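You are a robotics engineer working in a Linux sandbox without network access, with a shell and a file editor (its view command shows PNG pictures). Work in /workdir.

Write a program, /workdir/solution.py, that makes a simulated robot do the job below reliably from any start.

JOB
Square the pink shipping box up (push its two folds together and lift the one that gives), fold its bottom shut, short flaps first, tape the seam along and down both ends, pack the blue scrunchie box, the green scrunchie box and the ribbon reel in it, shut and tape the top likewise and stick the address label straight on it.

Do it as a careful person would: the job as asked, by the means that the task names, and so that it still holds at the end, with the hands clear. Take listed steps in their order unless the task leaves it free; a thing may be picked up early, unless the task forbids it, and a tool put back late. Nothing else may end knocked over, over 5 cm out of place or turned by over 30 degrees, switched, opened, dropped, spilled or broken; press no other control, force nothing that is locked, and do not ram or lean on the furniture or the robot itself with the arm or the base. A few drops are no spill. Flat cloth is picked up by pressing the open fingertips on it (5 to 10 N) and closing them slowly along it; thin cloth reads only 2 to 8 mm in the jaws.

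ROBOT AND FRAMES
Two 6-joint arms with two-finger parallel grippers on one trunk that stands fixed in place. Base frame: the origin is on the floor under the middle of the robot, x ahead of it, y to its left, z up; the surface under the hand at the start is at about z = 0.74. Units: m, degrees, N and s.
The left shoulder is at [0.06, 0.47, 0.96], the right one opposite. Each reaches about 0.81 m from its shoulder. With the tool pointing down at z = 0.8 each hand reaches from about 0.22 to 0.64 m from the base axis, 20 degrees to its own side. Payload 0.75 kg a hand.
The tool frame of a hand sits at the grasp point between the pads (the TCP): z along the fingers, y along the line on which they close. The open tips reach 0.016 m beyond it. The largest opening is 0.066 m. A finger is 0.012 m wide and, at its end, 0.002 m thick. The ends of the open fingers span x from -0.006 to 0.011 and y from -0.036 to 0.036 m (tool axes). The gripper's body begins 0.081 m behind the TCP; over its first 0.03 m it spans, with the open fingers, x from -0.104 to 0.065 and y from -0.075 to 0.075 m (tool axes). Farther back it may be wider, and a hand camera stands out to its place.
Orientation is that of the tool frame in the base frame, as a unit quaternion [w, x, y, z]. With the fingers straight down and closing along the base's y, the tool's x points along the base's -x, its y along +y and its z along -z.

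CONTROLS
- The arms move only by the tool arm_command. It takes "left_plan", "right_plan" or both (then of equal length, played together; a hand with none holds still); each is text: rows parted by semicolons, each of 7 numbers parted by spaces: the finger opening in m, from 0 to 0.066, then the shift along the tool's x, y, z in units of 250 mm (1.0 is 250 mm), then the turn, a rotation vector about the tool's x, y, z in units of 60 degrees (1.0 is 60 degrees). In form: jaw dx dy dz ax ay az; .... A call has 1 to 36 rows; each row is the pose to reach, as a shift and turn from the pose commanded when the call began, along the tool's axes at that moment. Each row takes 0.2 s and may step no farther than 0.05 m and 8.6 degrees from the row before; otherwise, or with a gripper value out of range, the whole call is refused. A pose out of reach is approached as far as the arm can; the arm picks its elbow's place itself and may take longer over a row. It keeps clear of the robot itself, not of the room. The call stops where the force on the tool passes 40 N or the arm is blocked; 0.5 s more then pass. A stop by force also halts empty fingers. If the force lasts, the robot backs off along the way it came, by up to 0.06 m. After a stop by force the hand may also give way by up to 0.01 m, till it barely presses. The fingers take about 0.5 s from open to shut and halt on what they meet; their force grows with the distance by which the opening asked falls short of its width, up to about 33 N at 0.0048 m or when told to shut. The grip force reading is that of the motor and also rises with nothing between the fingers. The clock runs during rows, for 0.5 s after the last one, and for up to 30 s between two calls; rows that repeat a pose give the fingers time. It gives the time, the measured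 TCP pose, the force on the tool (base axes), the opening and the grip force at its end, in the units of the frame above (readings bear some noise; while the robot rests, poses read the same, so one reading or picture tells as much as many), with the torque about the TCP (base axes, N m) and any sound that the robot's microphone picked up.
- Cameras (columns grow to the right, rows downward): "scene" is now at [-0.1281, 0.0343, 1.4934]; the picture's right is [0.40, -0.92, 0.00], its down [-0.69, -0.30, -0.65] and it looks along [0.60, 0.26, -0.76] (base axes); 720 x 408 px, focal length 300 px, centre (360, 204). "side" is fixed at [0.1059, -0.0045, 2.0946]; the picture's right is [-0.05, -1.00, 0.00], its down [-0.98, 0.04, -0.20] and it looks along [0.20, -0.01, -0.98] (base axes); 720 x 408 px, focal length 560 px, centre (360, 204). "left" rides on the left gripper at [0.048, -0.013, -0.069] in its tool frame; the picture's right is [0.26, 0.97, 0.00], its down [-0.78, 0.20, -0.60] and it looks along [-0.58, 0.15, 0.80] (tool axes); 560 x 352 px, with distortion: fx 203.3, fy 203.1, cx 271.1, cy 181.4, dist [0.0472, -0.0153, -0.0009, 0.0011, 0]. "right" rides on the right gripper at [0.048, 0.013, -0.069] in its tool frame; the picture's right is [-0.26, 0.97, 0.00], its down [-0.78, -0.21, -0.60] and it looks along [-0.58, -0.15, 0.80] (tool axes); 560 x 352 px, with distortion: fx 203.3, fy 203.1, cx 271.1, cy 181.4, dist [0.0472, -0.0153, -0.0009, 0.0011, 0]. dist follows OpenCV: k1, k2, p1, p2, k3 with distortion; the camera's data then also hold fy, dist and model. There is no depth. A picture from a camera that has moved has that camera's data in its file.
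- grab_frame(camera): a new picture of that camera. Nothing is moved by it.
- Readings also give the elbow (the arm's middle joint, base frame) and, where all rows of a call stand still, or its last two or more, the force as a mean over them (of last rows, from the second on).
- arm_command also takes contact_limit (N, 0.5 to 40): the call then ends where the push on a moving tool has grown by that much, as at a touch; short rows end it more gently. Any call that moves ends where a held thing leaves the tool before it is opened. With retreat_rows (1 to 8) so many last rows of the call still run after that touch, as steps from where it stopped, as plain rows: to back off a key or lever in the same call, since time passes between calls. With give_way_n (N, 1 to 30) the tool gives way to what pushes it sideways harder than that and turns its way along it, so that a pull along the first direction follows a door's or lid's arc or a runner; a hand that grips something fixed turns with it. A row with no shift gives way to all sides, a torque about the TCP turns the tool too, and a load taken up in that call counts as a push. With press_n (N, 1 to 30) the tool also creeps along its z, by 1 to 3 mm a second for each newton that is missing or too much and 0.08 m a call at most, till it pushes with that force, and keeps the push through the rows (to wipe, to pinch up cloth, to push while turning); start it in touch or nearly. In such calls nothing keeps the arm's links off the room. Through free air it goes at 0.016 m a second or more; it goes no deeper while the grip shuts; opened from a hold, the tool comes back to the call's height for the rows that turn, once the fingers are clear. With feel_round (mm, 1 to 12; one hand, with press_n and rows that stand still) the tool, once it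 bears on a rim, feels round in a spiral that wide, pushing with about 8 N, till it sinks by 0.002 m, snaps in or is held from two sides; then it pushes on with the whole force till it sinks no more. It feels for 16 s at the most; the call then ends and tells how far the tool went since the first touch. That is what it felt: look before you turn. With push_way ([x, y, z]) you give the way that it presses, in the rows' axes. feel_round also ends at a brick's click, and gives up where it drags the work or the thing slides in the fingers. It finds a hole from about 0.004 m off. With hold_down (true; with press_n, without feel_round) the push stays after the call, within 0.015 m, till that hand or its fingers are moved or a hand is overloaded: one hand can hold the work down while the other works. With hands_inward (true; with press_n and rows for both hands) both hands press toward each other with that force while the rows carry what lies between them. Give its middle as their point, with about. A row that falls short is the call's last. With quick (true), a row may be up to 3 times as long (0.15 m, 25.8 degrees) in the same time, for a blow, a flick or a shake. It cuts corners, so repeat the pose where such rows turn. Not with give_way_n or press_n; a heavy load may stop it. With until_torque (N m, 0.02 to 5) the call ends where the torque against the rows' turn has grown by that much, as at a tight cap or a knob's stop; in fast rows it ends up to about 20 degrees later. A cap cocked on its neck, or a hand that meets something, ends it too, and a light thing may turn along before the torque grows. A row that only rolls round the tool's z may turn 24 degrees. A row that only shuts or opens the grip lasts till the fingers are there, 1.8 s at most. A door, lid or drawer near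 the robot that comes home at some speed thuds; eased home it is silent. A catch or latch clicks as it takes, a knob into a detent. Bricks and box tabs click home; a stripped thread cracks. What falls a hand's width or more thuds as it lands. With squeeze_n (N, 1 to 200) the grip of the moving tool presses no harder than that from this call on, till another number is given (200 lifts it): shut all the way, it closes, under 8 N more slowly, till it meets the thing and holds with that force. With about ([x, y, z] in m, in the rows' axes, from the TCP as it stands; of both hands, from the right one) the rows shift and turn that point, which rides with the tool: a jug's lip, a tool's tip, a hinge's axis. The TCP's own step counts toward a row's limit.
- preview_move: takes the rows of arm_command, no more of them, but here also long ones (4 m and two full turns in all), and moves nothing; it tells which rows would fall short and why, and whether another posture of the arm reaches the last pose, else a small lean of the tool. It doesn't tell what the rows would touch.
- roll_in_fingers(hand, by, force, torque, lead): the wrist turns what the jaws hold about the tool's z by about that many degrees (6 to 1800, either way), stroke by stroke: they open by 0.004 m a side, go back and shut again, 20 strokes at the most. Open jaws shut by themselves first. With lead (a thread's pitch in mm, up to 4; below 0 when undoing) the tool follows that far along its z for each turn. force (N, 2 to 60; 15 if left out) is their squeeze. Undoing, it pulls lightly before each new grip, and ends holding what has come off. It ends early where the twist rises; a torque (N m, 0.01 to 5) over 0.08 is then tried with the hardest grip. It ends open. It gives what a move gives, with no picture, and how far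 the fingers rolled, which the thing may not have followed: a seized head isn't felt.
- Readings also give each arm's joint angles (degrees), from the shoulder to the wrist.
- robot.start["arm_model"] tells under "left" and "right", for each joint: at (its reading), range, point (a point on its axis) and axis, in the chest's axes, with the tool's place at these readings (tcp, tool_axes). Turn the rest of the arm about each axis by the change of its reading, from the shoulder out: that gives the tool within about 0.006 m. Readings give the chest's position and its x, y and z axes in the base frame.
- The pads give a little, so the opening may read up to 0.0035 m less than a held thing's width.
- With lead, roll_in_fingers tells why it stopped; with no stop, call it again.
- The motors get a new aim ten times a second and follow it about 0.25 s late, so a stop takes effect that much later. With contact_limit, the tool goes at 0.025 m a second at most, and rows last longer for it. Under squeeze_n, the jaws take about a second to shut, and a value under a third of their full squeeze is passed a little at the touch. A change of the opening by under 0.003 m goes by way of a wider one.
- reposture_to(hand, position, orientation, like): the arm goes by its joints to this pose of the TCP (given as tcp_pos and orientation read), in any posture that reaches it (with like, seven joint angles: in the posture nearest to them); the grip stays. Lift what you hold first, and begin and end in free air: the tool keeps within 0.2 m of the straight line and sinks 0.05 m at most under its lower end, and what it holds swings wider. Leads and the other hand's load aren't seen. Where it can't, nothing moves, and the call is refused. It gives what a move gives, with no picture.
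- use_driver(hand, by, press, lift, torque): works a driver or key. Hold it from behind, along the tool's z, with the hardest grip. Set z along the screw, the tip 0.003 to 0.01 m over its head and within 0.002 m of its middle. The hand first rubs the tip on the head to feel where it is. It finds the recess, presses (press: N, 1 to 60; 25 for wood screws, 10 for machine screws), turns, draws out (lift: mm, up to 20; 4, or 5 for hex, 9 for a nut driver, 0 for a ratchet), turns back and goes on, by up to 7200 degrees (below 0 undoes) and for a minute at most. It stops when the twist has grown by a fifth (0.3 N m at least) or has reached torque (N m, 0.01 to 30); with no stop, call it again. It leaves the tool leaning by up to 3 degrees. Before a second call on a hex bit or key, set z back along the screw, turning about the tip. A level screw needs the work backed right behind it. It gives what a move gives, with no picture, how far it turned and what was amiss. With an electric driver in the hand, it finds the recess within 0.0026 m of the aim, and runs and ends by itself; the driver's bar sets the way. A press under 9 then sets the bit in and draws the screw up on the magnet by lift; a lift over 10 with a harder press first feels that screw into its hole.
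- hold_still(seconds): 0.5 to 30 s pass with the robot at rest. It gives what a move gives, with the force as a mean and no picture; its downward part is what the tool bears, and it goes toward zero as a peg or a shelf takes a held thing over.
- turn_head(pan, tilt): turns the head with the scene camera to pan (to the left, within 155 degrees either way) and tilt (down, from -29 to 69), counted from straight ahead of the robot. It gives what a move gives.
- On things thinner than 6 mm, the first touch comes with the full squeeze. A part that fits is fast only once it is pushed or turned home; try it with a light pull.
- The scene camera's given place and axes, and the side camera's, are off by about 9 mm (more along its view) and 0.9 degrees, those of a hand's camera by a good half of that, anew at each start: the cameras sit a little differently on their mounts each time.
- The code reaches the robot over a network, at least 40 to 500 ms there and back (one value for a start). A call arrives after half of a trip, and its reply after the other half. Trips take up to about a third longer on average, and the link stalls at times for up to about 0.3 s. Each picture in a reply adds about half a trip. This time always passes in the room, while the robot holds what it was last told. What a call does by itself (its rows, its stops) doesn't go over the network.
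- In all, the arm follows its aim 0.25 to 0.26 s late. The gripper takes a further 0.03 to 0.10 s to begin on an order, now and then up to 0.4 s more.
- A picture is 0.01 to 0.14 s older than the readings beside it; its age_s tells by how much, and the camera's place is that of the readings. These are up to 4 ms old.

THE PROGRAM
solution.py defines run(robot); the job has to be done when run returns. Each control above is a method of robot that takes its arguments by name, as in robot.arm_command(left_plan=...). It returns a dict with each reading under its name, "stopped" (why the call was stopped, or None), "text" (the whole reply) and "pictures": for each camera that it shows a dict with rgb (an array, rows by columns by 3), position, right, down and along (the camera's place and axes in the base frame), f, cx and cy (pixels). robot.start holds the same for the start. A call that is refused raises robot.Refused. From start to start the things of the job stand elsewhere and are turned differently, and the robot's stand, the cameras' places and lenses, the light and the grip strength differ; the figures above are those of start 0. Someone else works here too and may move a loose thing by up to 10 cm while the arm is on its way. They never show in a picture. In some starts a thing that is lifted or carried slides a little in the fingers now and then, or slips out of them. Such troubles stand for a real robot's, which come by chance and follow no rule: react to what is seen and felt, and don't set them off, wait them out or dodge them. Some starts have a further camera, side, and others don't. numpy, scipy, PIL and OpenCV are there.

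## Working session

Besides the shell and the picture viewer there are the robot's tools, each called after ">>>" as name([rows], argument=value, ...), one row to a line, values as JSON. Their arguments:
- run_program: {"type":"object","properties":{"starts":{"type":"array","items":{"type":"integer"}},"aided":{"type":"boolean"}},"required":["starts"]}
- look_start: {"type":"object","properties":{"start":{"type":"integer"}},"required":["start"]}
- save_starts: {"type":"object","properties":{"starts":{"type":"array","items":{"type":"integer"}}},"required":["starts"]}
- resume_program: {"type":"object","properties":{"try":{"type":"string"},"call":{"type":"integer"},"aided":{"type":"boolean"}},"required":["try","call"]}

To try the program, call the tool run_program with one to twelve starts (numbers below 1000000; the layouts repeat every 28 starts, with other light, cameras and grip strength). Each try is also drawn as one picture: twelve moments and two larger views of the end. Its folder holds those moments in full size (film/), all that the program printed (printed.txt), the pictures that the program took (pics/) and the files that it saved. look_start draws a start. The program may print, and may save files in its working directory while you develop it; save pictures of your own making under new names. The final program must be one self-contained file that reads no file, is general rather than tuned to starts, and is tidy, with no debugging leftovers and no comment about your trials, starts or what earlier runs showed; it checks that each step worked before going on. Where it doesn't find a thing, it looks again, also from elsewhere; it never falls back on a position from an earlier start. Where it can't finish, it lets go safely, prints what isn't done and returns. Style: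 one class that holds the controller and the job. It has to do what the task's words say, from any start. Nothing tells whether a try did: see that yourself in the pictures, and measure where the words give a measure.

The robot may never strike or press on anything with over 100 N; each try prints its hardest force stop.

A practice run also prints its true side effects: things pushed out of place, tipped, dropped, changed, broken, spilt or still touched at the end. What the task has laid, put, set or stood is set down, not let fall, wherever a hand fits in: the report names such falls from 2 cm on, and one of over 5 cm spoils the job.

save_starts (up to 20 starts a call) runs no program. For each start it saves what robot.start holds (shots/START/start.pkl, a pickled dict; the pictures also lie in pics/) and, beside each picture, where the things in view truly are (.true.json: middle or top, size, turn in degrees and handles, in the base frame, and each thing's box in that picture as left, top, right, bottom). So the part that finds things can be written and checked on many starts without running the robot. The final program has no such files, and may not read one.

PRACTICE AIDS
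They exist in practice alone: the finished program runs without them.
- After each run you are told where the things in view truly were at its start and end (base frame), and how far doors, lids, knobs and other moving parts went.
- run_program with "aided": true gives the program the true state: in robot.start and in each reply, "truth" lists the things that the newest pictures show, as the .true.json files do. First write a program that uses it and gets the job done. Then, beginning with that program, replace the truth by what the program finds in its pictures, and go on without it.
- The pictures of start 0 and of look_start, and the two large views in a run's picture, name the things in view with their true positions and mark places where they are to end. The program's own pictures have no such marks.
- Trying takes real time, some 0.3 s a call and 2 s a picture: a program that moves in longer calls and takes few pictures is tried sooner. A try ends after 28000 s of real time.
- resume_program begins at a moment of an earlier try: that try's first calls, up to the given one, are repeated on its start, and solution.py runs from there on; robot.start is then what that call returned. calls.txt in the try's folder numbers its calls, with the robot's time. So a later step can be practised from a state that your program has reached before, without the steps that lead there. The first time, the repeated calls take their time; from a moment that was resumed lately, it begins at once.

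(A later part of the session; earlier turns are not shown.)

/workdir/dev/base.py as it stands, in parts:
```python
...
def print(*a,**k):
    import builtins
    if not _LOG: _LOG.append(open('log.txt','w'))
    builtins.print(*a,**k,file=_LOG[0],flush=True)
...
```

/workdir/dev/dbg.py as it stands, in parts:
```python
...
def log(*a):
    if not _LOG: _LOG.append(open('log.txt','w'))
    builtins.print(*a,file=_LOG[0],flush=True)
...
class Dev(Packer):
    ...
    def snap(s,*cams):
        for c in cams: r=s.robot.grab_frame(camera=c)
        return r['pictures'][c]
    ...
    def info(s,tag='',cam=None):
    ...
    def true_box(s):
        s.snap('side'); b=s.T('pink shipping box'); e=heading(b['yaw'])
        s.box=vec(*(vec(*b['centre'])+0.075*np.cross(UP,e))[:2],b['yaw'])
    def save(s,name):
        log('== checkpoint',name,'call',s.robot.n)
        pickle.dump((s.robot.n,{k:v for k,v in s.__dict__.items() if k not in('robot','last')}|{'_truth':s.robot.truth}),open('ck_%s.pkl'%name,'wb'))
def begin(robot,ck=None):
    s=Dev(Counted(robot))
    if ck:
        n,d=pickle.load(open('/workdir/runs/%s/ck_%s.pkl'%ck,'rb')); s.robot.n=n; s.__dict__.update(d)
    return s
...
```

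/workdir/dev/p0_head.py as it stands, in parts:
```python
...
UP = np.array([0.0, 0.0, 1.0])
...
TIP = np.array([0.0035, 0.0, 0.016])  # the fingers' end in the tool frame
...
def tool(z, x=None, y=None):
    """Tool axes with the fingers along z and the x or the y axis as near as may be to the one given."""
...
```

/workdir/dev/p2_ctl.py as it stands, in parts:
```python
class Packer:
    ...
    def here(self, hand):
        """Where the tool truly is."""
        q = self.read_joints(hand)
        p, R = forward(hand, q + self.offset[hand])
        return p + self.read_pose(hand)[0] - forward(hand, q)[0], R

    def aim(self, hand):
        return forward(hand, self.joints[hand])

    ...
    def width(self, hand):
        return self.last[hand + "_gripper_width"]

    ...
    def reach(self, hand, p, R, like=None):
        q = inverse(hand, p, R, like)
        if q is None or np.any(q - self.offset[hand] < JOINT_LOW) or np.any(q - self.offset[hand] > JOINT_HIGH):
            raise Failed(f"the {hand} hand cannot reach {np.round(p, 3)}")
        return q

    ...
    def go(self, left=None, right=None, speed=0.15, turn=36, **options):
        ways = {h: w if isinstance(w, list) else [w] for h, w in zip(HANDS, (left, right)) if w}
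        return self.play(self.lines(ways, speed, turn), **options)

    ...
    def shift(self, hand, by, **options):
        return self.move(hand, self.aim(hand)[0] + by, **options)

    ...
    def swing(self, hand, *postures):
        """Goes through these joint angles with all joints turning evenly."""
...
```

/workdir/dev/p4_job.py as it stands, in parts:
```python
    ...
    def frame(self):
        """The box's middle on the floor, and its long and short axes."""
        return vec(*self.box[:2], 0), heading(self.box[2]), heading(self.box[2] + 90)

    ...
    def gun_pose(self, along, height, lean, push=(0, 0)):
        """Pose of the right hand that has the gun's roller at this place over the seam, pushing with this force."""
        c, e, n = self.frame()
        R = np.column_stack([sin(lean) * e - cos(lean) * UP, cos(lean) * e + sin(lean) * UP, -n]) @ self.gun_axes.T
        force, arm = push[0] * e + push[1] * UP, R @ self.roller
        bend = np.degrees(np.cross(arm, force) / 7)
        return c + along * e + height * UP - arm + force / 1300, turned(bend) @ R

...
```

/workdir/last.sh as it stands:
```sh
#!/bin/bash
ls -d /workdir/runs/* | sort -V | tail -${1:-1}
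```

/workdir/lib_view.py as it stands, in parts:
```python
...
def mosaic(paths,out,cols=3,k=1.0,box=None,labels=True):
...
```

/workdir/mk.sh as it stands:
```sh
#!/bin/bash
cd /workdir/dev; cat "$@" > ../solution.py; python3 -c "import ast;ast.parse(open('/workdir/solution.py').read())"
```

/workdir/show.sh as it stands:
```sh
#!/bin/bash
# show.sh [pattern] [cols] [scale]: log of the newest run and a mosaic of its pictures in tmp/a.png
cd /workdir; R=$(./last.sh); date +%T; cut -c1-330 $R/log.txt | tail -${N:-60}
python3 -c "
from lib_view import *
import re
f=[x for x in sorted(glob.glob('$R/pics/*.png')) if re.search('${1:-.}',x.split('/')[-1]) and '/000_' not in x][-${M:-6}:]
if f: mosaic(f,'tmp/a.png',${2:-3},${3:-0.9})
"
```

```bash
cd /workdir/dev; cat p4_job.py dbg.py e19.py dry.py
```

```text
    # ------------------------------------------------------------------ the box

    def frame(self):
        """The box's middle on the floor, and its long and short axes."""
        return vec(*self.box[:2], 0), heading(self.box[2]), heading(self.box[2] + 90)

    def both(self, pairs, **options):
        return self.go(left=[pair[0] for pair in pairs], right=[pair[1] for pair in pairs], **options)

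    def wait(self, seconds):
        self.last = self.robot.hold_still(seconds=seconds)

    def overbend(self, begun, place):
        """With both short flaps in the jaws: turns them past square and back, and sets the box at place."""
        was = self.box.copy()

        def poses(angle, part):
            self.box = was + part * (place - was)
            c, e, _ = self.frame()
            t = heading(self.box[2] + angle)
            c[2] = 0.962
            return (c - 0.105 * e, tool(t * sin(20 - 20 * part) - UP * cos(20 - 20 * part), x=-t)), (c + 0.105 * e, tool(-UP, x=-t))

        self.both([poses(begun + k * (148 - begun), min(1, 1.5 * k)) for k in np.linspace(0, 1, 7)[1:]], turn=30)
        self.wait(2)
        self.both([poses(120, 1), poses(93, 1)], turn=30)
        self.play({h: [(self.joints[h], 0.03)] * 3 for h in HANDS})
        self.go(**{h: (self.aim(h)[0] + 0.055 * UP,) for h in HANDS})

    def on_flap(self, hinge, inward, R, angle, radius, gap=0.0):
        """Pose of shut fingers whose tip bears on a flap folded in by angle."""
        p = hinge + radius * (cos(angle) * UP + sin(angle) * inward) + (0.005 + gap) * (sin(angle) * UP - cos(angle) * inward)
        return p - R @ TIP, R, 0.0

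    def fold_short_flaps(self, rim):
        c, e, n = self.frame()
        c[2] = rim - 0.0035

        def poses(angle, radius=0.045, gap=0.0):
            lean = np.interp(angle, [90, 150], [25, 10])
            return [self.on_flap(c - 0.102 * d, d, tool(d * sin(lean) - UP * cos(lean), x=-n), angle, radius, gap) for d in (e, -e)]

        self.both([poses(0, 0.1, 0.015), poses(0, 0.045, 0.012)])
        self.both([poses(angle) for angle in np.linspace(0, 135, 8)], speed=0.1)
        self.wait(10)
        self.both([poses(angle) for angle in (110, 85, 60)], speed=0.1)
        self.go(left=(self.aim("left")[0] + 0.07 * UP - 0.05 * e,), right=(self.aim("right")[0] + 0.02 * UP,))

    def fold_long_flaps(self, rim):
        def pinch(side, angle, back=0.0):
            c, e, n = self.frame()
            out = cos(angle) * UP - side * sin(angle) * n
            R = tool(cos(20) * e - sin(20) * out, x=-out)
            return c + side * 0.075 * n - 0.085 * e + 0.048 * out - back * R[:, 2] + (rim - 0.002) * UP, R

        self.shift("left", 0.03 * UP - 0.04 * self.frame()[1])
        self.shift("right", 0.07 * UP)
        self.jump("left", pinch(1, 0, 0.07)[0] + 0.03 * UP, pinch(1, 0)[1], raised=True)
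        self.go(left=[(*pinch(1, 0, 0.05), 0.03), pinch(1, 0)], speed=0.08)
        self.grip("left", 0)
        self.box = vec(0.36, -0.15, -62)
        c, e, n = self.frame()
        c[2] = rim
        level = tool(-UP, x=n)
        spot = c - 0.035 * n - level @ TIP
        beyond = spot + 0.04 * e + 0.065 * n
        slant = tool(cos(20) * e - sin(20) * UP, x=-UP)
        hold = c - 0.06 * e - slant @ TIP + 0.005 * UP
        self.go(left=[pinch(1, 0)], speed=0.06)
        self.note("moved")
        self.jump("right", spot + 0.11 * UP, level)
        self.go(right=[(spot + 0.05 * UP, level, OPEN), (spot - 0.009 * UP,)], speed=0.08)
        self.note("holding %.1f" % (1e3 * self.width("left")))
        self.go(left=[pinch(1, angle) for angle in (18, 36, 54, 72)], turn=25)
        self.note("far 72 %.1f" % (1e3 * self.width("left")))
        self.go(right=[(spot + 0.045 * UP,), (beyond + 0.045 * UP,), (beyond + 0.02 * UP,)], speed=0.1)
        self.note("taken over")
        self.go(left=[(None, None, 0.012), (None, None, 0.012), pinch(1, 72, 0.06)], speed=0.1)
        self.go(left=[(*pinch(-1, 0, 0.07), 0.03), pinch(-1, 0, 0.05), pinch(-1, 0)], right=[(beyond - 0.001 * UP,)])
        self.grip("left", 0)
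        self.note("holding %.1f" % (1e3 * self.width("left")))
        self.go(left=[pinch(-1, angle) for angle in (18, 36, 54, 74)], turn=25)
        self.note("near 74 %.1f" % (1e3 * self.width("left")))
        self.wait(4)
        self.go(left=[pinch(-1, 57), pinch(-1, 40), (None, None, 0.016), (None, None, 0.016), pinch(-1, 40, 0.06)], turn=30)
        self.note("let go")
        self.go(left=[(hold - 0.07 * e - 0.025 * n + 0.075 * UP, slant, OPEN), (hold - 0.025 * n + 0.07 * UP,)])
        self.go(left=[(hold - 0.014 * n + 0.04 * UP,), (hold + 0.012 * UP,), (hold - 0.008 * UP,)], speed=0.06)
        self.note("held")
        self.go(right=[(beyond + 0.04 * UP,), (beyond + 0.08 * UP + 0.05 * e - 0.03 * n, tool(-UP, x=n + 0.6 * e))])
        self.note("alone")

    def take_gun(self, place, yaw):
        u, v = heading(yaw), heading(yaw + 90)
        R = tool(u * cos(55) - UP * sin(55), x=-u)
        p = place - 0.045 * u - 0.017 * v
        p[2] = 0.766
        self.gun_home = p, R
        self.gun_axes = R.T @ turned(3 * v) @ np.column_stack([u, v, UP])
        self.roller = self.gun_axes @ vec(0.186, -0.034, 0.003)
        self.jump("right", p - 0.06 * R[:, 2] + 0.1 * UP, turned(-15 * v) @ R, raised=True)
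        self.move("right", p - 0.05 * R[:, 2], R, 0.05)
        self.learn("right")
        self.move("right", p, speed=0.06)
        self.grip("right", 0)
        self.carried["right"] = (0.3, self.gun_axes @ vec(0.07, 0.015, 0))
        self.go(right=[(p + 0.02 * UP,), (p + 0.12 * UP, turned(-20 * v) @ R)], speed=0.08)

    def gun_pose(self, along, height, lean, push=(0, 0)):
        """Pose of the right hand that has the gun's roller at this place over the seam, pushing with this force."""
        c, e, n = self.frame()
        R = np.column_stack([sin(lean) * e - cos(lean) * UP, cos(lean) * e + sin(lean) * UP, -n]) @ self.gun_axes.T
        force, arm = push[0] * e + push[1] * UP, R @ self.roller
        bend = np.degrees(np.cross(arm, force) / 7)
        return c + along * e + height * UP - arm + force / 1300, turned(bend) @ R

    def tape_seam(self, rim):
        c, e, n = self.frame()
        top, end, press = rim + 0.003, 0.1055, 0.007
        reach = 0.012 - press

        def corner(side, angle, lean):
            return self.gun_pose(side * (end + reach * cos(angle)), top + reach * sin(angle), lean)

        lifted = self.joints["right"]
        above = self.reach("right", *self.gun_pose(end + 0.028, 0.97, 8))
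        aside = vec(lifted[0], *above[1:])
        self.swing("right", aside, above)
        self.go(right=self.gun_pose(end + 0.028, top - 0.05, 8), speed=0.1)
        self.note("ready")
        self.save("e")
        self.go(right=self.gun_pose(end + reach, top - 0.05, 8), speed=0.03)
        self.note("on wall")
        self.go(right=corner(1, 0, 8), speed=0.03)
        self.note("up")
        self.go(right=[corner(1, 45, 12), corner(1, 90, 18), self.gun_pose(0.03, top + reach, 32)], speed=0.04)
        self.note("on top")
        slant = tool(0.5 * e - 0.5 * n - 0.7 * UP, x=-UP)
        spot = c - 0.02 * e + 0.056 * n + top * UP - slant @ TIP
        self.shift("left", 0.045 * UP)
        self.swing("left", self.reach("left", spot + 0.05 * UP - 0.03 * e + 0.02 * n, slant))
        self.go(left=[(spot + 0.02 * UP, slant, 0.0), (spot - 0.012 * UP,)], speed=0.05)
        self.note("anchored")
        self.go(right=[self.gun_pose(-0.04, top + reach, 45), corner(-1, 90, 60)], speed=0.04)
        self.note("edge")
        self.save("f")
        self.go(right=[corner(-1, 45, 61), corner(-1, 0, 62), self.gun_pose(-end - reach, top - 0.05, 62)], speed=0.03)
        self.note("down")
        self.save("g")
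        self.go(right=self.gun_pose(-end - 0.016, top - 0.05, 40), speed=0.03, turn=20)
        self.note("tilted")
        self.go(right=[self.gun_pose(-end - 0.04, top - 0.04, 40), self.gun_pose(-end - 0.04, top + 0.08, 40), self.gun_pose(-0.05, 1.0, 25)], speed=0.06)
        self.note("away")
        self.swing("right", above, aside, lifted)

import pickle, time, os, builtins
_LOG=[]
def log(*a):
    if not _LOG: _LOG.append(open('log.txt','w'))
    builtins.print(*a,file=_LOG[0],flush=True)
def f3(v): return '['+' '.join('%.3f'%x for x in v)+']'
def f1(v): return '['+' '.join('%.1f'%x for x in v)+']'
def f0(v): return '['+' '.join('%.0f'%x for x in v)+']'
DOWN=np.diag([-1.,1,-1])
class Counted:
    def __init__(s,r,n=0): s._r=r; s.n=n; s.start=r.start; s.Refused=r.Refused; s.truth=r.start.get('truth')
    def __getattr__(s,k):
        f=getattr(s._r,k)
        def g(**kw):
            s.n+=1; o=f(**kw)
            if 'truth' in o: s.truth=o['truth']
            return o
        return g
class Dev(Packer):
    def setup(s):
        if hasattr(Packer,'setup'): Packer.setup(s)
    verbose=True
    def trace(s,hs):
        r=s.last
        for h in hs if s.verbose or r['stopped'] else ():
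            p,R=s.aim(h); p2,R2=s.here(h)
            log('#%d t%.0f'%(s.robot.n,r['t']),h[0],f3(p),'e',f1((p2-p)*1e3),f1(turn_of(R2@R.T)),'F',f0(r[h+'_wrist_force']),'w%.1f'%(1e3*r[h+'_gripper_width']),'q',f0(s.read_joints(h)))
        extra=[l for l in r['text'].split('\n') if not l.startswith(('t:','left_','right_','chest','head','left joints','right joints','truth','stops so far'))]
        if extra: log('   >>',' | '.join(extra)[:420])
    def snap(s,*cams):
        for c in cams: r=s.robot.grab_frame(camera=c)
        return r['pictures'][c]
    def T(s,name):
        l=[t for t in s.robot.truth or [] if t['name']==name]; return l[0] if l else None
    def info(s,tag='',cam=None):
        if cam: s.snap(cam)
        o=[]
        for t in s.robot.truth or []:
            n=t['name']
            if n=='pink shipping box': o.append('BOX %s yaw %s tilt %s'%(f3(t['centre']),t['yaw'],t['tilt']))
            elif n.startswith('pink') and 'now' in t: o.append('%s=%g'%(n.split()[3][0].upper()+n.split()[4][0],t['now']+0.0)) if abs(t['now'])>0.15 and n[-9:] not in('back wall','ight wall') else None
            elif 'tape' in n: o.append('%s %s yaw %s tilt %s'%(n,t.get('centre'),t.get('yaw'),t.get('tilt')))
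        log('   ',tag,' '.join(sorted(o,key=lambda x:(len(x)<12,x[1],x))))
    def note(s,tag):
        s.info('%s t%.0f short %s %s F %s %s'%(tag,s.last['t'],f0(s.short('left')*1e3),f0(s.short('right')*1e3),f0(s.last['left_wrist_force']),f0(s.last['right_wrist_force'])))
    def true_box(s):
        s.snap('side'); b=s.T('pink shipping box'); e=heading(b['yaw'])
        s.box=vec(*(vec(*b['centre'])+0.075*np.cross(UP,e))[:2],b['yaw'])
    def save(s,name):
        log('== checkpoint',name,'call',s.robot.n)
        pickle.dump((s.robot.n,{k:v for k,v in s.__dict__.items() if k not in('robot','last')}|{'_truth':s.robot.truth}),open('ck_%s.pkl'%name,'wb'))
def begin(robot,ck=None):
    s=Dev(Counted(robot))
    if ck:
        n,d=pickle.load(open('/workdir/runs/%s/ck_%s.pkl'%ck,'rb')); s.robot.n=n; s.__dict__.update(d)
    return s
def sync(s,*hs):
    for h in hs:
        q=s.read_joints(h)+s.offset[h]; s.joints[h]=q; s.jump(h,*forward(h,q),raised=q[4]<0)
def run(robot):
    s=begin(robot,('042_start3','e')); s.verbose=False
    c,e,n=s.frame(); top,end,r=0.915,0.1055,0.012
    def rep(tag):
        p,R=s.here('right'); q=p+R@s.roller-c; a,A=s.aim('right')
        s.info('%s rigid roller e %.1f n %.1f z %.1f rot %.1f w%.1f L %s'%(tag,q@e*1e3,q@n*1e3,(q[2]-top)*1e3,turn_of(R@A.T)@-n,s.width('right')*1e3,f0(s.short('left')*1e3)))
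    s.shift('left',-0.01*UP)
    s.go(right=s.gun_pose(end+r,top-0.05,6,(-3,0)),speed=0.03); rep('wall 3')
    s.go(right=s.gun_pose(end+r,top-0.03,6,(-3,0)),speed=0.03); rep('up')
    s.go(right=s.gun_pose(end+r,top-0.03,6,(-5,0)),speed=0.03); rep('wall 5')
    s.go(right=s.gun_pose(end+r,top-0.0,6,(-5,0)),speed=0.03); rep('up'); s.save('a')
    s.go(right=s.gun_pose(end+r*0.7,top+r*0.7,8,(-3,0)),speed=0.03); rep('corner')
    s.go(right=s.gun_pose(end,top+r,10,(-2,0)),speed=0.03); rep('crest')
    s.go(right=s.gun_pose(end-0.015,top+r,14,(0,-8)),speed=0.03); rep('top')
    s.go(right=s.gun_pose(0.03,top+r,25,(0,-8)),speed=0.04); rep('top'); s.snap('scene')
    slant = tool(0.5 * e - 0.5 * n - 0.7 * UP, x=-UP)
    spot = c - 0.02 * e + 0.056 * n + top * UP - slant @ TIP
    s.shift("left", 0.055 * UP)
    s.swing("left", s.reach("left", spot + 0.05 * UP - 0.03 * e + 0.02 * n, slant))
    s.go(left=[(spot + 0.02 * UP, slant, 0.0), (spot - 0.012 * UP,)], speed=0.05)
    s.go(right=s.gun_pose(-0.06,top+r,30,(0,-8)),speed=0.04); rep('top')
    s.go(right=[s.gun_pose(-0.09,top+r,45,(0,-7)),s.gun_pose(-0.1,top+r,60,(0,-6))],speed=0.04,turn=20); rep('edge'); s.snap('scene'); s.save('f')
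    s.go(right=s.gun_pose(-end-r*0.7,top+r*0.7,60,(3.5,-3.5)),speed=0.03); rep('corner')
    s.go(right=s.gun_pose(-end-r,top-0.003,60,(5,0)),speed=0.03); rep('wall')
    s.go(right=s.gun_pose(-end-r,top-0.05,60,(5,0)),speed=0.03); rep('down'); s.save('g')
    s.go(right=s.gun_pose(-end-r-0.006,top-0.05,45,(2,0)),speed=0.03); rep('tilt')
    s.go(right=[s.gun_pose(-end-0.04,top-0.04,35),s.gun_pose(-end-0.03,top+0.04,20),s.gun_pose(0,top+0.06,20),s.gun_pose(0.1,top+0.06,10)],speed=0.08); rep('away')
    s.snap('scene','side','left'); s.save('h')
"""dry.py run ck : runs ../solution.py on an ideal robot from a checkpoint (truth frozen), to catch reach errors"""
import sys,pickle,runpy,os,numpy as np,json
from scipy.spatial.transform import Rotation
os.environ['DRY']='1'; os.chdir('/workdir/tmp'); G=runpy.run_path('../solution.py')
n,d=pickle.load(open('/workdir/runs/%s/ck_%s.pkl'%tuple(sys.argv[1:3]),'rb'))
class M:
    class Refused(Exception): pass
    def __init__(s):
        s.pose=dict(d['sent']); s.q={h:d['joints'][h].copy() for h in G['HANDS']}; s.jaw=dict(d['jaw']); s.t=0
        s.truth=d.get('_truth') or json.loads(os.environ.get('TRUTH','[]')); s.start=s.rep()
    def rep(s):
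        r={'t':s.t,'stopped':None,'text':'','truth':s.truth,'pictures':{c:None for c in('left','right','scene','side')}}
        for h in G['HANDS']:
            p,R=s.pose[h]; q=G['inverse'](h,p,R,s.q[h])
            if q is None: print('ROBOT CANNOT REACH',h,p); q=s.q[h]
            s.q[h]=q; x,y,z,w=Rotation.from_matrix(R).as_quat()
            r.update({h+'_tcp_pos':list(p),h+'_orientation':[w,x,y,z],h+'_joint angles':list(np.insert(q,2,0)),h+'_gripper_width':s.jaw[h],h+'_wrist_force':[0,0,0],h+'_grip_force':0})
        return r
    def arm_command(s,left_plan=None,right_plan=None,**k):
        for h,pl in(('left',left_plan),('right',right_plan)):
            if not pl: continue
            p,R=s.pose[h]; rows=np.array([[float(x) for x in r.split()] for r in pl.split(';')])
            for r in rows:
                s.pose[h]=(p+R@r[1:4]*0.25,R@G['turned'](r[4:]*60)); s.jaw[h]=r[0]; q=s.q[h]; s.rep()
                if np.abs(s.q[h]-q).max()>20: print('JOINT JUMP',h,q.round(),s.q[h].round())
        s.t+=0.2*len(rows)+0.5; return s.rep()
    def reposture_to(s,hand,position,orientation,like):
        w,x,y,z=orientation; s.pose[hand]=(np.array(position),Rotation.from_quat([x,y,z,w]).as_matrix()); s.q[hand]=np.delete(like,2); s.t+=2; return s.rep()
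    def __getattr__(s,k): return lambda **kw:s.rep()
m=M(); G['run'](m); print('dry ok, t %.0f'%m.t)
```

```bash
cd /workdir; cat runs/043_start3/log.txt | cut -c1-250; ls runs/043_start3 runs/043_start3/pics | head -60; python3 -c "
from lib_view import *
f=sorted(glob.glob('runs/043_start3/pics/*.png'))
print(f)
mosaic(f[-5:],'tmp/a.png',2,1.2)"
```

```text
    wall 3 rigid roller e 117.1 n -4.2 z -54.2 rot 3.4 w22.6 L [3 -3 23] BOX [0.286 -0.184 0.864] yaw -63.0 tilt 90 red tape gun [0.423, -0.29, 1.004] yaw -77.0 tilt 88 Bb=90 Fb=90 Lb=89.7 Rb=89.7 Bt=1 Ft=0.8 Lt=-0.6 Lw=87.4
   >> heard: rip
    up rigid roller e 114.7 n -3.8 z -35.2 rot 2.6 w22.5 L [3 -3 23] BOX [0.287 -0.182 0.864] yaw -62.0 tilt 90 red tape gun [0.423, -0.29, 1.023] yaw -69.0 tilt 89 Bb=90 Fb=90 Lb=89.7 Rb=89.7 Bt=1 Ft=0.8 Lt=-0.6 Lw=87.4
    wall 5 rigid roller e 102.6 n -3.4 z -33.2 rot 2.6 w22.7 L [3 -3 23] BOX [0.283 -0.173 0.864] yaw -62.0 tilt 90 red tape gun [0.421, -0.286, 1.022] yaw -68.0 tilt 90 Bb=90 Fb=90 Lb=89.7 Rb=89.7 Ft=0.8 Lt=-0.6 Lw=87.4
   >> heard: rip
    up rigid roller e 102.1 n -1.1 z -2.7 rot 2.3 w22.7 L [3 -3 23] BOX [0.283 -0.173 0.864] yaw -62.0 tilt 90 red tape gun [0.423, -0.286, 1.052] yaw -68.0 tilt 90 Bb=90 Fb=90 Lb=89.7 Rb=89.7 Ft=0.8 Lt=-0.6 Lw=87.4
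== checkpoint a call 110
    corner rigid roller e 103.7 n 0.0 z 5.9 rot 0.9 w22.2 L [3 -3 23] BOX [0.283 -0.173 0.864] yaw -62.0 tilt 90 red tape gun [0.42, -0.277, 1.063] yaw -58.0 tilt 91 Bb=90 Fb=90 Lb=89.7 Rb=89.7 Ft=0.8 Lt=-0.6 Lw=87.4
    crest rigid roller e 102.3 n -0.3 z 9.0 rot 1.3 w22.1 L [3 -3 23] BOX [0.283 -0.173 0.864] yaw -62.0 tilt 90 red tape gun [0.415, -0.267, 1.068] yaw -58.0 tilt 91 Bb=90.1 Fb=90.1 Lb=89.8 Rb=89.8 Ft=0.8 Lt=-0.6 Lw=87.4
   >> heard: rip
    top rigid roller e 103.3 n 1.3 z 5.5 rot 2.3 w22.1 L [3 -3 23] BOX [0.283 -0.173 0.864] yaw -62.0 tilt 90 red tape gun [0.407, -0.25, 1.068] yaw -60.0 tilt 91 Bb=90.3 Fb=90.3 Lb=90 Rb=90 Ft=0.8 Lt=-0.6 Lw=87.4
   >> heard: rip
    top rigid roller e 27.4 n 4.8 z 7.7 rot 1.3 w23.7 L [3 -3 23] BOX [0.283 -0.173 0.864] yaw -62.0 tilt 90 red tape gun [0.364, -0.168, 1.073] yaw -63.0 tilt 90 Bb=90.3 Fb=90.3 Lb=90 Rb=90 Ft=0.8 Lt=-0.6 Lw=87.5
   >> heard: rip, rip, rip
    top rigid roller e -67.0 n 5.2 z 7.2 rot 0.7 w23.4 L [1 -3 18] BOX [0.283 -0.174 0.864] yaw -62.0 tilt 90 red tape gun [0.315, -0.077, 1.072] yaw -62.0 tilt 90 Bb=90.3 Fb=90.3 Lb=90 Rb=90 Bt=0.3 Lt=-0.6 Lw=87.5
   >> heard: rip
    edge rigid roller e -109.5 n 3.1 z -1.0 rot 1.2 w23.3 L [1 -3 18] BOX [0.283 -0.174 0.864] yaw -62.0 tilt 90 red tape gun [0.264, 0.022, 1.04] yaw -63.0 tilt 89 Bb=90.3 Fb=90.3 Lb=90 Rb=90 Bt=0.3 Lt=-0.6 Lw=87.5
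== checkpoint f call 121
    corner rigid roller e -110.1 n 1.4 z 5.2 rot 0.0 w22.7 L [1 -3 18] BOX [0.283 -0.174 0.864] yaw -62.0 tilt 90 red tape gun [0.258, 0.032, 1.035] yaw -63.0 tilt 90 Bb=90.3 Fb=90.3 Lb=90 Rb=90 Bt=0.3 Lt=-0.6 Lw=87.5
    wall rigid roller e -103.0 n 0.5 z 10.4 rot -0.2 w22.0 L [1 -3 18] BOX [0.283 -0.174 0.864] yaw -62.0 tilt 90 red tape gun [0.256, 0.034, 1.029] yaw -63.0 tilt 90 Bb=90.3 Fb=90.3 Lb=90 Rb=90 Bt=0.3 Lt=-0.6 Lw=87.5
   >> heard: rip
    down rigid roller e -96.1 n 4.4 z -14.9 rot 3.3 w24.6 L [1 -3 18] BOX [0.282 -0.174 0.864] yaw -62.0 tilt 90 red tape gun [0.257, 0.036, 1.005] yaw -63.0 tilt 88 Bb=90.3 Fb=90.3 Lb=90 Rb=90 Bt=0.3 Lt=-0.6 Lw=87.5
== checkpoint g call 124
    tilt rigid roller e -105.5 n 7.5 z -17.2 rot 3.0 w25.5 L [1 -3 18] BOX [0.282 -0.174 0.864] yaw -62.0 tilt 90 red tape gun [0.27, 0.01, 1.035] yaw -63.0 tilt 83 Bb=90.3 Fb=90.3 Lb=90 Rb=90 Bt=0.3 Lt=-0.6 Lw=87.5
   >> heard: rip, snap
    away rigid roller e 99.2 n 1.7 z 57.7 rot 0.2 w21.8 L [1 -3 18] BOX [0.283 -0.174 0.864] yaw -62.0 tilt 90 red tape gun [0.408, -0.26, 1.115] yaw -65.0 tilt 90 Bb=90.3 Fb=90.2 Lb=90 Rb=90 Bt=0.3 Lt=-0.6 Lw=87.4
== checkpoint h call 129
runs/043_start3:
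calls.txt
ck_a.pkl
ck_f.pkl
ck_g.pkl
ck_h.pkl
film
film.png
log.txt
pics
printed.txt
solution.py

runs/043_start3/pics:
152_scene.json
152_scene.png
159_scene.json
159_scene.png
166_scene.json
166_scene.png
167_side.json
167_side.png
168_left.json
168_left.png
['runs/043_start3/pics/152_scene.png', 'runs/043_start3/pics/159_scene.png', 'runs/043_start3/pics/166_scene.png', 'runs/043_start3/pics/167_side.png', 'runs/043_start3/pics/168_left.png']
```

View /workdir/tmp/a.png

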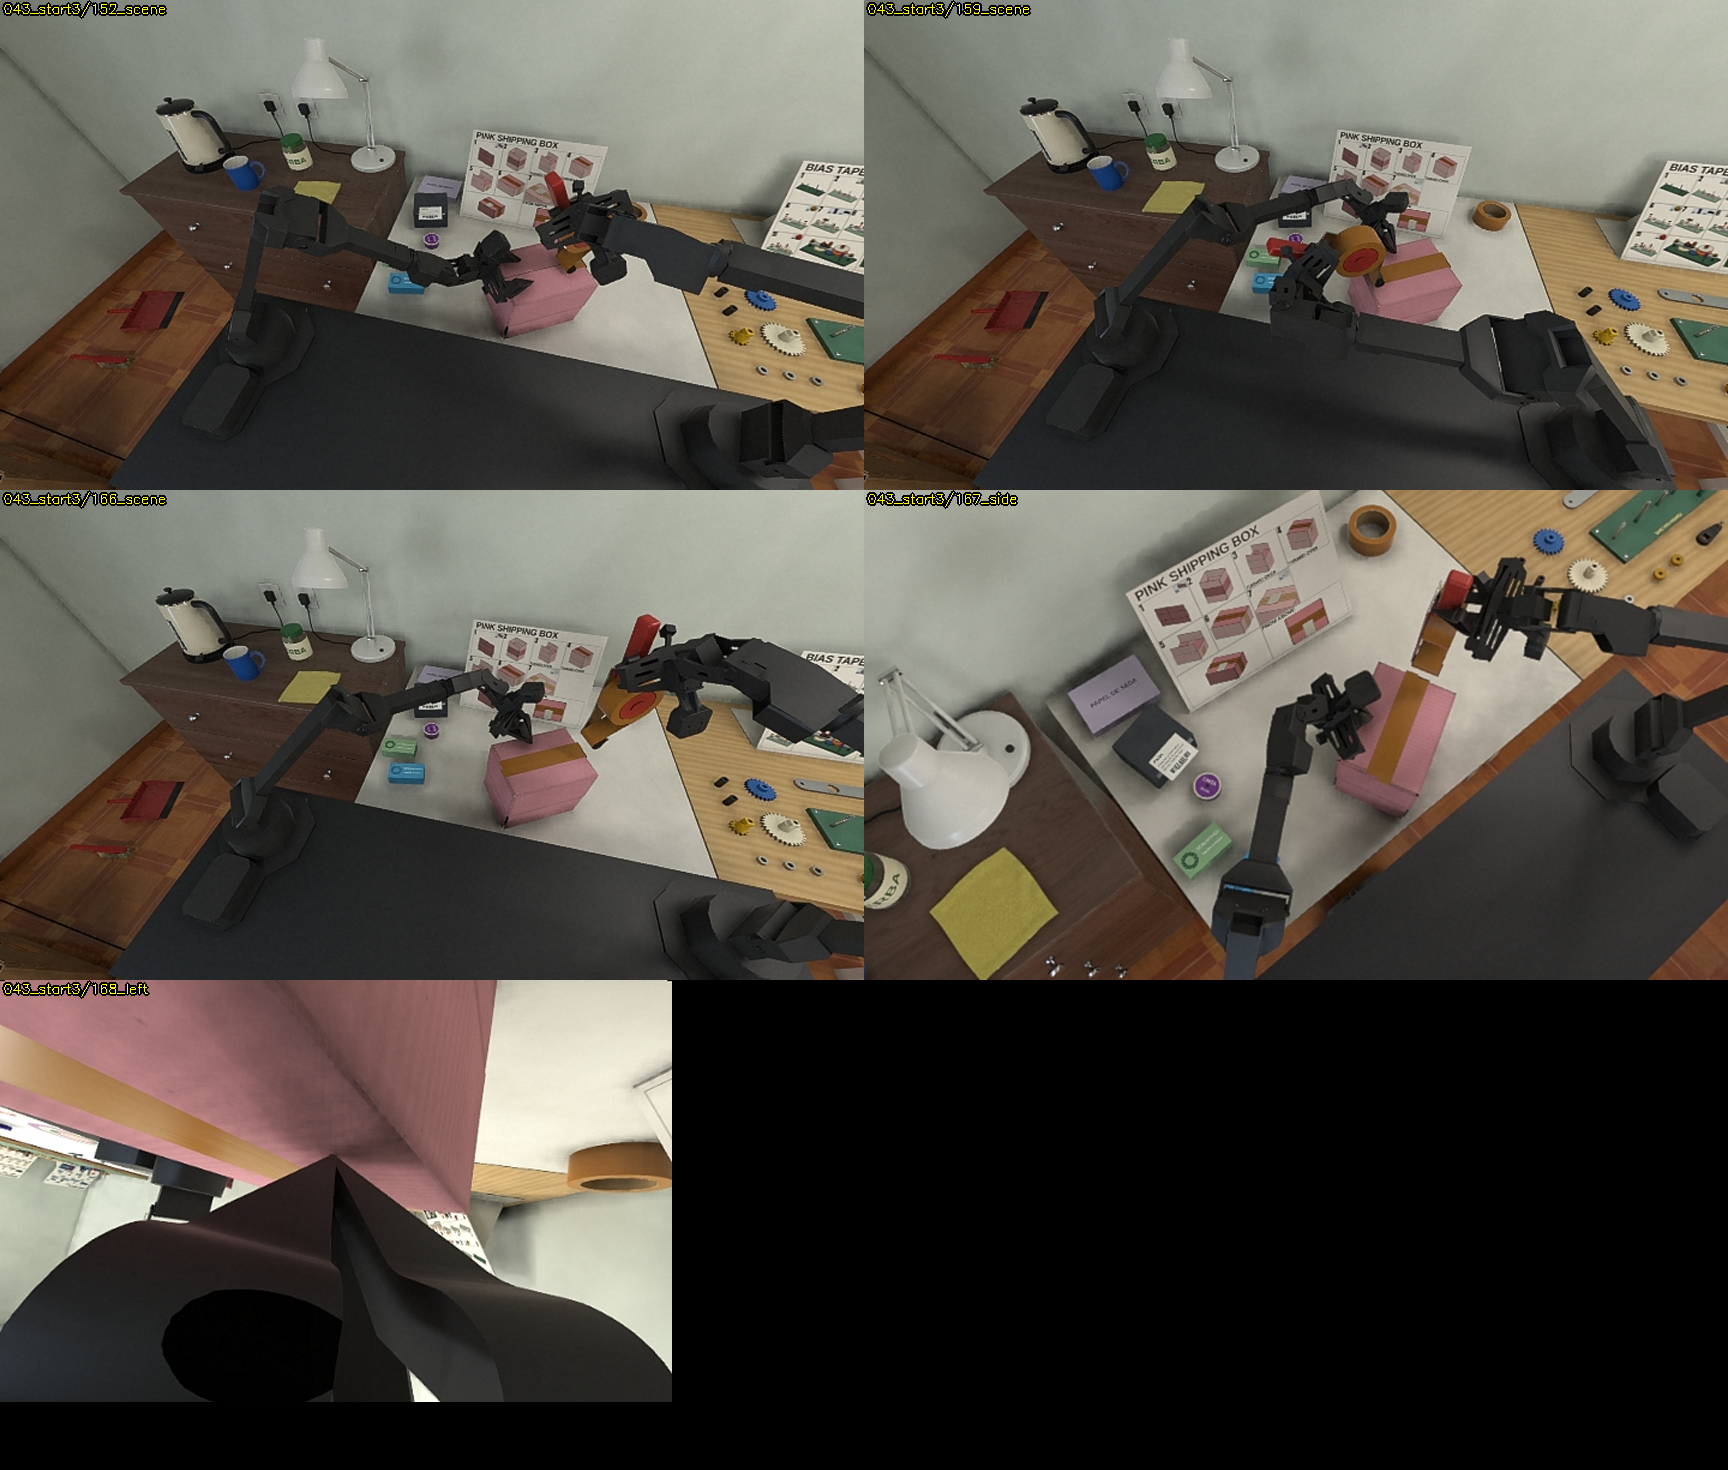

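```bash
cd /workdir/dev; cat > e20.py <<'EOF'
def run(robot):
    s=begin(robot,('042_start3','e')); s.verbose=False
    s.true_box(); log(s.box)
    c,e,n=s.frame(); top,end,r=0.915,0.1055,0.012
    def rep(tag):
        p,R=s.here('right'); q=p+R@s.roller-c; a,A=s.aim('right'); b=a+A@s.roller-c
        s.info('%s aim %.0f %.0f rigid e %.1f n %.1f z %.1f w%.1f'%(tag,b@e*1e3,(b[2]-top)*1e3,q@e*1e3,q@n*1e3,(q[2]-top)*1e3,s.width('right')*1e3))
    G=lambda a,z,l:s.gun_pose(a,top+z,l)
    s.shift('left',-0.01*UP)
    for k in (0.008,0.004,0,-0.004,-0.008,-0.012):
        s.go(right=G(end+r+k,-0.05,7),speed=0.03); rep('in')
    s.go(right=G(end,-0.025,7),speed=0.03); rep('up')
    s.go(right=G(end,0,7),speed=0.03); rep('up')
    s.go(right=G(end-0.004,0.011,9),speed=0.03); rep('crest')
    s.go(right=G(end-0.015,0.006,14),speed=0.03); rep('top')
    s.go(right=G(0.03,0.003,25),speed=0.04); rep('top')
    slant = tool(0.5 * e - 0.5 * n - 0.7 * UP, x=-UP)
    spot = c - 0.02 * e + 0.056 * n + top * UP - slant @ TIP
    s.shift("left", 0.055 * UP)
    s.swing("left", s.reach("left", spot + 0.05 * UP - 0.03 * e + 0.02 * n, slant))
    s.go(left=[(spot + 0.02 * UP, slant, 0.0), (spot - 0.016 * UP,)], speed=0.05)
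    s.go(right=G(-0.08,0.001,40),speed=0.04); rep('top'); s.save('f')
    for k in (0,0.004,0.008,0.012):
        s.go(right=G(-end-k,0.001,40),speed=0.03); rep('edge')
    s.go(right=G(-end-0.002,-0.012,46),speed=0.03); rep('wall')
    s.go(right=G(-end-0.002,-0.03,56),speed=0.03); rep('down')
    s.go(right=G(-end-0.002,-0.05,62),speed=0.03); rep('down'); s.save('g')
    s.go(right=G(-end-0.03,-0.05,55),speed=0.03); rep('off')
    s.go(right=[G(-end-0.04,-0.03,35),G(-end-0.03,0.04,20),G(0,0.06,20),G(0.1,0.06,10)],speed=0.08); rep('away')
    s.snap('scene'); s.save('h')
EOF
../mk.sh p0_head.py p2_ctl.py p4_job.py dbg.py e20.py; TRUTH='[{"name":"pink shipping box","centre":[0.286,-0.184,0.864],"yaw":-63,"tilt":90}]' python3 dry.py 042_start3 e | tail
```

```text
dry ok, t 42
```

>>> resume_program(try="042_start3", call=105, aided=true)

```text
start 3: the program ran to its end; ended at 246 s after 27 calls; force stops 0; side effects: order box back bottom is still touched; order gun is still touched; picture: runs/044_start3/film.png
truly, at the start (base frame, m): pink shipping box middle [0.402, 0.024, 0.742], turned -85.0 degrees; scrunchie box middle [0.341, 0.204, 0.757], turned -80.0 degrees; pink shipping box inside top [0.36, 0.02, 0.818], turned -85.0 degrees; scrunchie box middle [0.426, 0.267, 0.757], turned -85.0 degrees; ribbon reel middle [0.524, 0.184, 0.753], turned -153.0 degrees; address label middle [0.596, 0.204, 0.816], turned -77.0 degrees; pink shipping box left bottom flap middle [0.317, 0.047, 0.748], turned to 0.0 degrees (shut 90.0, open 0.0); pink shipping box front bottom flap middle [0.316, 0.017, 0.742], turned to 0.0 degrees (shut 90.0, open 0.0); pink shipping box back bottom flap middle [0.328, -0.133, 0.751], turned to 0.0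 degrees (shut 90.0, open 0.0); pink shipping box left wall middle [0.399, 0.054, 0.748], turned to 2.0 degrees (shut 90.0, open 0.0); pink shipping box back wall middle [0.414, -0.126, 0.751], turned to 178.0 degrees (shut 90.0, open 0.0); pink shipping box left top flap middle [0.481, 0.06, 0.748], turned to 0.0 degrees (shut 90.0, open 0.0); pink shipping box front top flap middle [0.488, 0.031, 0.742], turned to 0.0 degrees (shut 90.0, open 0.0); pink shipping box back top flap middle [0.5, -0.119, 0.751], turned to 0.0 degrees (shut 90.0, open 0.0); label feeder middle [0.647, 0.216, 0.777], turned -77.0 degrees; yellow rag middle [0.543, 0.608, 0.863], its own corners [[0.454, 0.68, 0.863], [0.472, 0.523, 0.863], [0.628, 0.538, 0.866], [0.611, 0.694, 0.863]], 100% lying open
truly, at the end (base frame, m): pink shipping box middle [0.285, -0.182, 0.864], turned -63.0 degrees; scrunchie box middle [0.338, 0.217, 0.757], turned -80.0 degrees; pink shipping box inside top [0.353, -0.146, 0.906], turned -63.0 degrees; scrunchie box middle [0.426, 0.267, 0.757], turned -85.0 degrees; ribbon reel middle [0.524, 0.184, 0.753], turned -153.0 degrees; address label middle [0.596, 0.204, 0.816], turned -77.0 degrees; pink shipping box back bottom flap middle [0.391, -0.134, 0.912], turned to 90.3 degrees (shut 90.0, open 0.0); red tape gun middle [0.407, -0.26, 1.116], turned -73.0 degrees; pink shipping box back wall middle [0.424, -0.117, 0.864], turned to 92.5 degrees (shut 90.0, open 0.0); pink shipping box left bottom flap middle [0.322, -0.089, 0.908], turned to 90.0 degrees (shut 90.0, open 0.0); pink shipping box front bottom flap middle [0.319, -0.164, 0.912], turned to 90.3 degrees (shut 90.0, open 0.0); pink shipping box right bottom flap middle [0.388, -0.209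, 0.908], turned to 90.0 degrees (shut 90.0, open 0.0); pink shipping box left wall middle [0.306, -0.054, 0.864], turned to 87.5 degrees (shut 90.0, open 0.0); pink shipping box right wall middle [0.404, -0.244, 0.864], turned to 87.5 degrees (shut 90.0, open 0.0); pink shipping box left top flap middle [0.306, -0.054, 0.781], turned to -0.6 degrees (shut 90.0, open 0.0); pink shipping box front top flap middle [0.286, -0.181, 0.778], turned to 1.4 degrees (shut 90.0, open 0.0)
truly, parts that move: pink shipping box left bottom flap turns from 90 (shut) to 0 (open) degrees: 0 at the start, 0 to 90 on the way, 90 at the end; pink shipping box front bottom flap turns from 90 (shut) to 0 (open) degrees: 0 at the start, 0 to 90.3 on the way, 90.3 at the end; pink shipping box back bottom flap turns from 90 (shut) to 0 (open) degrees: 0 at the start, 0 to 90.3 on the way, 90.3 at the end; pink shipping box left wall turns from 90 (shut) to 0 (open) degrees: 2 at the start, 2 to 87.5 on the way, 87.5 at the end; pink shipping box back wall turns from 90 (shut) to 0 (open) degrees: 178 at the start, 92.5 to 178 on the way, 92.5 at the end; pink shipping box left top flap turns from 90 (shut) to 0 (open) degrees: 0 at the start, -0.6 to 0 on the way, -0.6 at the end; pink shipping box front top flap turns from 90 (shut) to 0 (open) degrees: 0 at the start, 0 to 1.4 on the way, 1.4 at the end; pink shipping box back top flap turns from 90 (shut) to 0 (open) degrees: 0 at the start, 0 to 0 on the way, 0 at the end
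```

```bash
cd /workdir; ./show.sh scene 1 2 | sed 's/Bb=.*//; s/red tape gun//'
```

```text
13:58:01
[  0.35282549  -0.14995071 -63.        ]
    in aim 126 -50 rigid e 128.3 n -2.7 z -53.9 w21.8 BOX [0.286 -0.184 0.864] yaw -63.0 tilt 90  [0.424, -0.292, 1.006] yaw -77.0 tilt 89 
    in aim 122 -50 rigid e 128.4 n -2.7 z -53.9 w21.8 BOX [0.286 -0.184 0.864] yaw -63.0 tilt 90  [0.423, -0.29, 1.006] yaw -74.0 tilt 89 
    in aim 118 -50 rigid e 128.2 n -2.1 z -54.4 w21.8 BOX [0.286 -0.184 0.864] yaw -63.0 tilt 90  [0.423, -0.289, 1.006] yaw -74.0 tilt 89 
    in aim 114 -50 rigid e 126.9 n -1.9 z -54.3 w21.8 BOX [0.286 -0.184 0.864] yaw -63.0 tilt 90  [0.422, -0.287, 1.006] yaw -72.0 tilt 89 
    in aim 110 -50 rigid e 125.6 n -2.6 z -55.3 w21.8 BOX [0.286 -0.184 0.864] yaw -63.0 tilt 90  [0.421, -0.285, 1.006] yaw -72.0 tilt 89 
    in aim 106 -50 rigid e 123.6 n -3.2 z -55.1 w22.0 BOX [0.286 -0.184 0.864] yaw -63.0 tilt 90  [0.42, -0.283, 1.006] yaw -71.0 tilt 89 
   >> heard: rip
    up aim 106 -25 rigid e 121.8 n -3.6 z -30.0 w22.0 BOX [0.286 -0.183 0.864] yaw -63.0 tilt 90  [0.419, -0.282, 1.031] yaw -70.0 tilt 89 
   >> heard: rip
    up aim 106 -0 rigid e 120.1 n -2.7 z -6.2 w22.0 BOX [0.286 -0.182 0.865] yaw -63.0 tilt 90  [0.419, -0.28, 1.055] yaw -69.0 tilt 89 
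   >> heard: rip
    crest aim 102 11 rigid e 114.5 n -2.1 z 6.4 w22.0 BOX [0.286 -0.181 0.864] yaw -63.0 tilt 90  [0.415, -0.272, 1.068] yaw -67.0 tilt 89 
    top aim 91 6 rigid e 112.3 n 1.0 z 8.2 w22.1 BOX [0.286 -0.181 0.864] yaw -63.0 tilt 90  [0.407, -0.254, 1.072] yaw -64.0 tilt 90 
   >> heard: rip
    top aim 30 3 rigid e 37.8 n 3.9 z 8.0 w22.7 BOX [0.286 -0.181 0.864] yaw -63.0 tilt 90  [0.363, -0.169, 1.073] yaw -63.0 tilt 90 
   >> heard: rip
   >> heard: rip, rip, rip
    top aim -80 1 rigid e -74.6 n 3.0 z 5.3 w22.9 BOX [0.285 -0.181 0.864] yaw -63.0 tilt 90  [0.293, -0.036, 1.061] yaw -64.0 tilt 90 
== checkpoint f call 122
   >> heard: rip
    edge aim -105 1 rigid e -98.6 n 3.6 z 5.3 w22.9 BOX [0.285 -0.181 0.864] yaw -63.0 tilt 90  [0.282, -0.015, 1.061] yaw -63.0 tilt 90 
   >> heard: rip
    edge aim -109 1 rigid e -103.2 n 3.1 z 5.6 w22.9 BOX [0.285 -0.181 0.864] yaw -63.0 tilt 90  [0.28, -0.011, 1.061] yaw -64.0 tilt 90 
    edge aim -113 1 rigid e -107.0 n 3.0 z 5.5 w22.9 BOX [0.285 -0.181 0.864] yaw -63.0 tilt 90  [0.278, -0.007, 1.061] yaw -64.0 tilt 90 
    edge aim -117 1 rigid e -112.0 n 2.8 z 5.3 w22.9 BOX [0.285 -0.181 0.864] yaw -63.0 tilt 90  [0.276, -0.003, 1.061] yaw -64.0 tilt 90 
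    wall aim -107 -12 rigid e -102.1 n 6.0 z 3.7 w22.9 BOX [0.285 -0.181 0.864] yaw -63.0 tilt 90  [0.273, 0.002, 1.053] yaw -63.0 tilt 89 
   >> heard: rip
    down aim -107 -30 rigid e -100.1 n 5.5 z -11.1 w24.4 BOX [0.285 -0.181 0.864] yaw -63.0 tilt 90  [0.262, 0.023, 1.027] yaw -64.0 tilt 89 
    down aim -107 -50 rigid e -98.7 n 6.1 z -29.1 w26.3 BOX [0.285 -0.182 0.864] yaw -63.0 tilt 90  [0.258, 0.035, 1.002] yaw -66.0 tilt 82 
== checkpoint g call 129
    off aim -135 -50 rigid e -125.9 n 7.2 z -31.0 w26.8 BOX [0.285 -0.182 0.864] yaw -63.0 tilt 90  [0.253, 0.046, 1.014] yaw -67.0 tilt 81 
   >> heard: snap
    away aim 100 60 rigid e 99.3 n -0.7 z 58.2 w21.8 BOX [0.285 -0.182 0.864] yaw -63.0 tilt 90  [0.407, -0.26, 1.116] yaw -72.0 tilt 89 
== checkpoint h call 132
```

View /workdir/tmp/a.png

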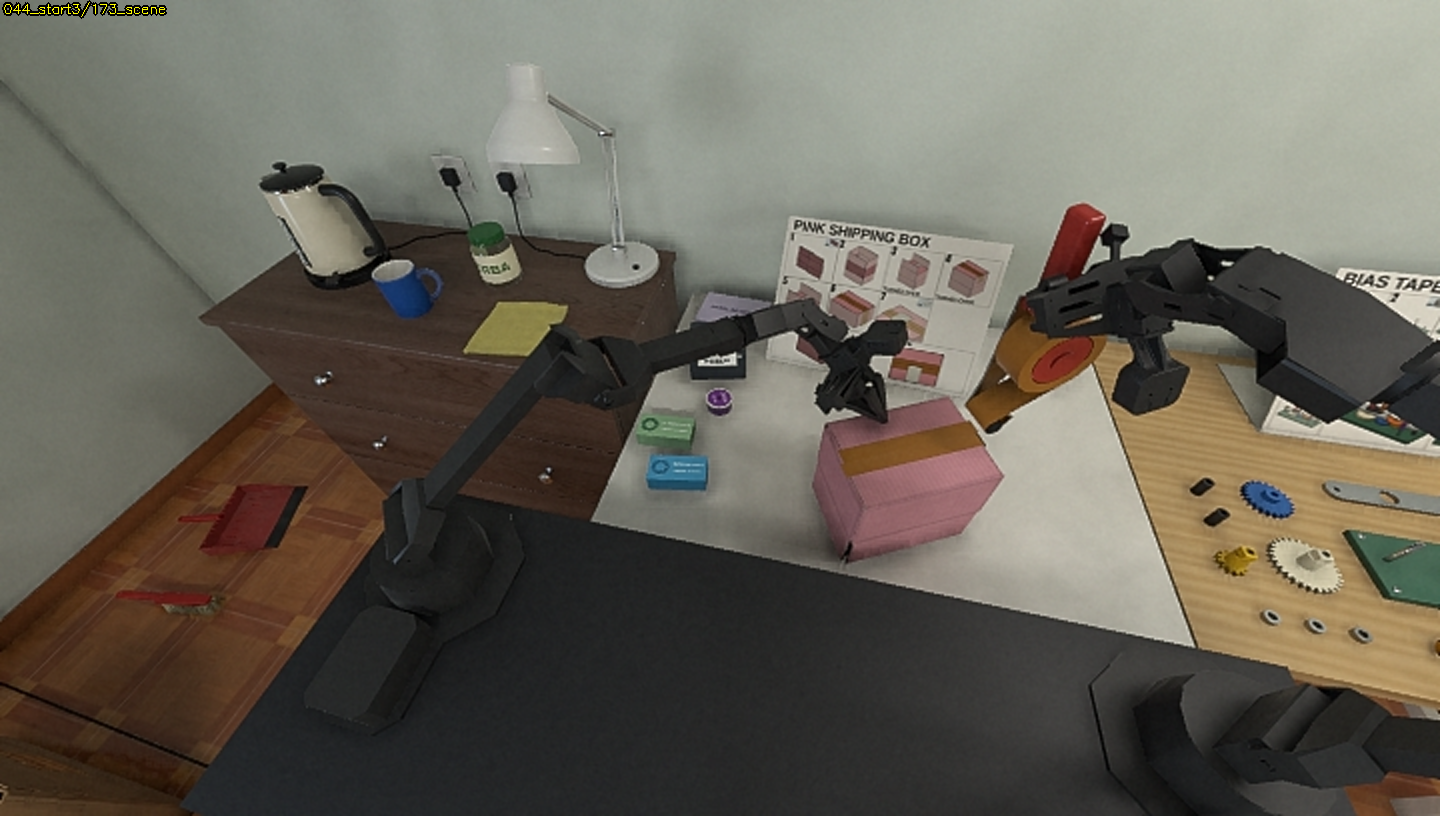

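```bash
cd /workdir/dev; cat > e21.py <<'EOF'
def run(robot):
    s=begin(robot,('044_start3','f')); s.verbose=False
    s.true_box(); log(s.box)
    c,e,n=s.frame(); top,end,r=0.915,0.1055,0.012
    def rep(tag):
        p,R=s.here('right'); q=p+R@s.roller-c; a,A=s.aim('right'); b=a+A@s.roller-c
        s.info('%s aim %.0f %.0f rigid e %.1f n %.1f z %.1f w%.1f'%(tag,b@e*1e3,(b[2]-top)*1e3,q@e*1e3,q@n*1e3,(q[2]-top)*1e3,s.width('right')*1e3))
    G=lambda a,z,l:s.gun_pose(a,top+z,l)
    for k in (0.008,0.012,0.016,0.02,0.024,0.03):
        s.go(right=G(-end-k,0.001,40),speed=0.03); rep('edge')
    s.snap('scene')
    s.go(right=G(-end-0.03,0.002,50),speed=0.03); rep('out')
    for k in (0.02,0.012,0.006,0.0,-0.004):
        s.go(right=G(-end-k,0.0,50),speed=0.03); rep('in')
    s.save('w')
    s.go(right=G(-end+0.004,-0.025,58),speed=0.03); rep('down')
    s.go(right=G(-end+0.004,-0.05,62),speed=0.03); rep('down'); s.save('g'); s.snap('scene')
    s.go(right=G(-end-0.03,-0.05,55),speed=0.03); rep('off')
    s.go(right=[G(-end-0.04,-0.03,35),G(-end-0.03,0.04,20),G(0,0.06,20),G(0.1,0.06,10)],speed=0.08); rep('away')
    s.snap('scene'); s.save('h')
EOF
../mk.sh p0_head.py p2_ctl.py p4_job.py dbg.py e21.py; python3 dry.py 044_start3 f | tail
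```

```text
dry ok, t 23
```

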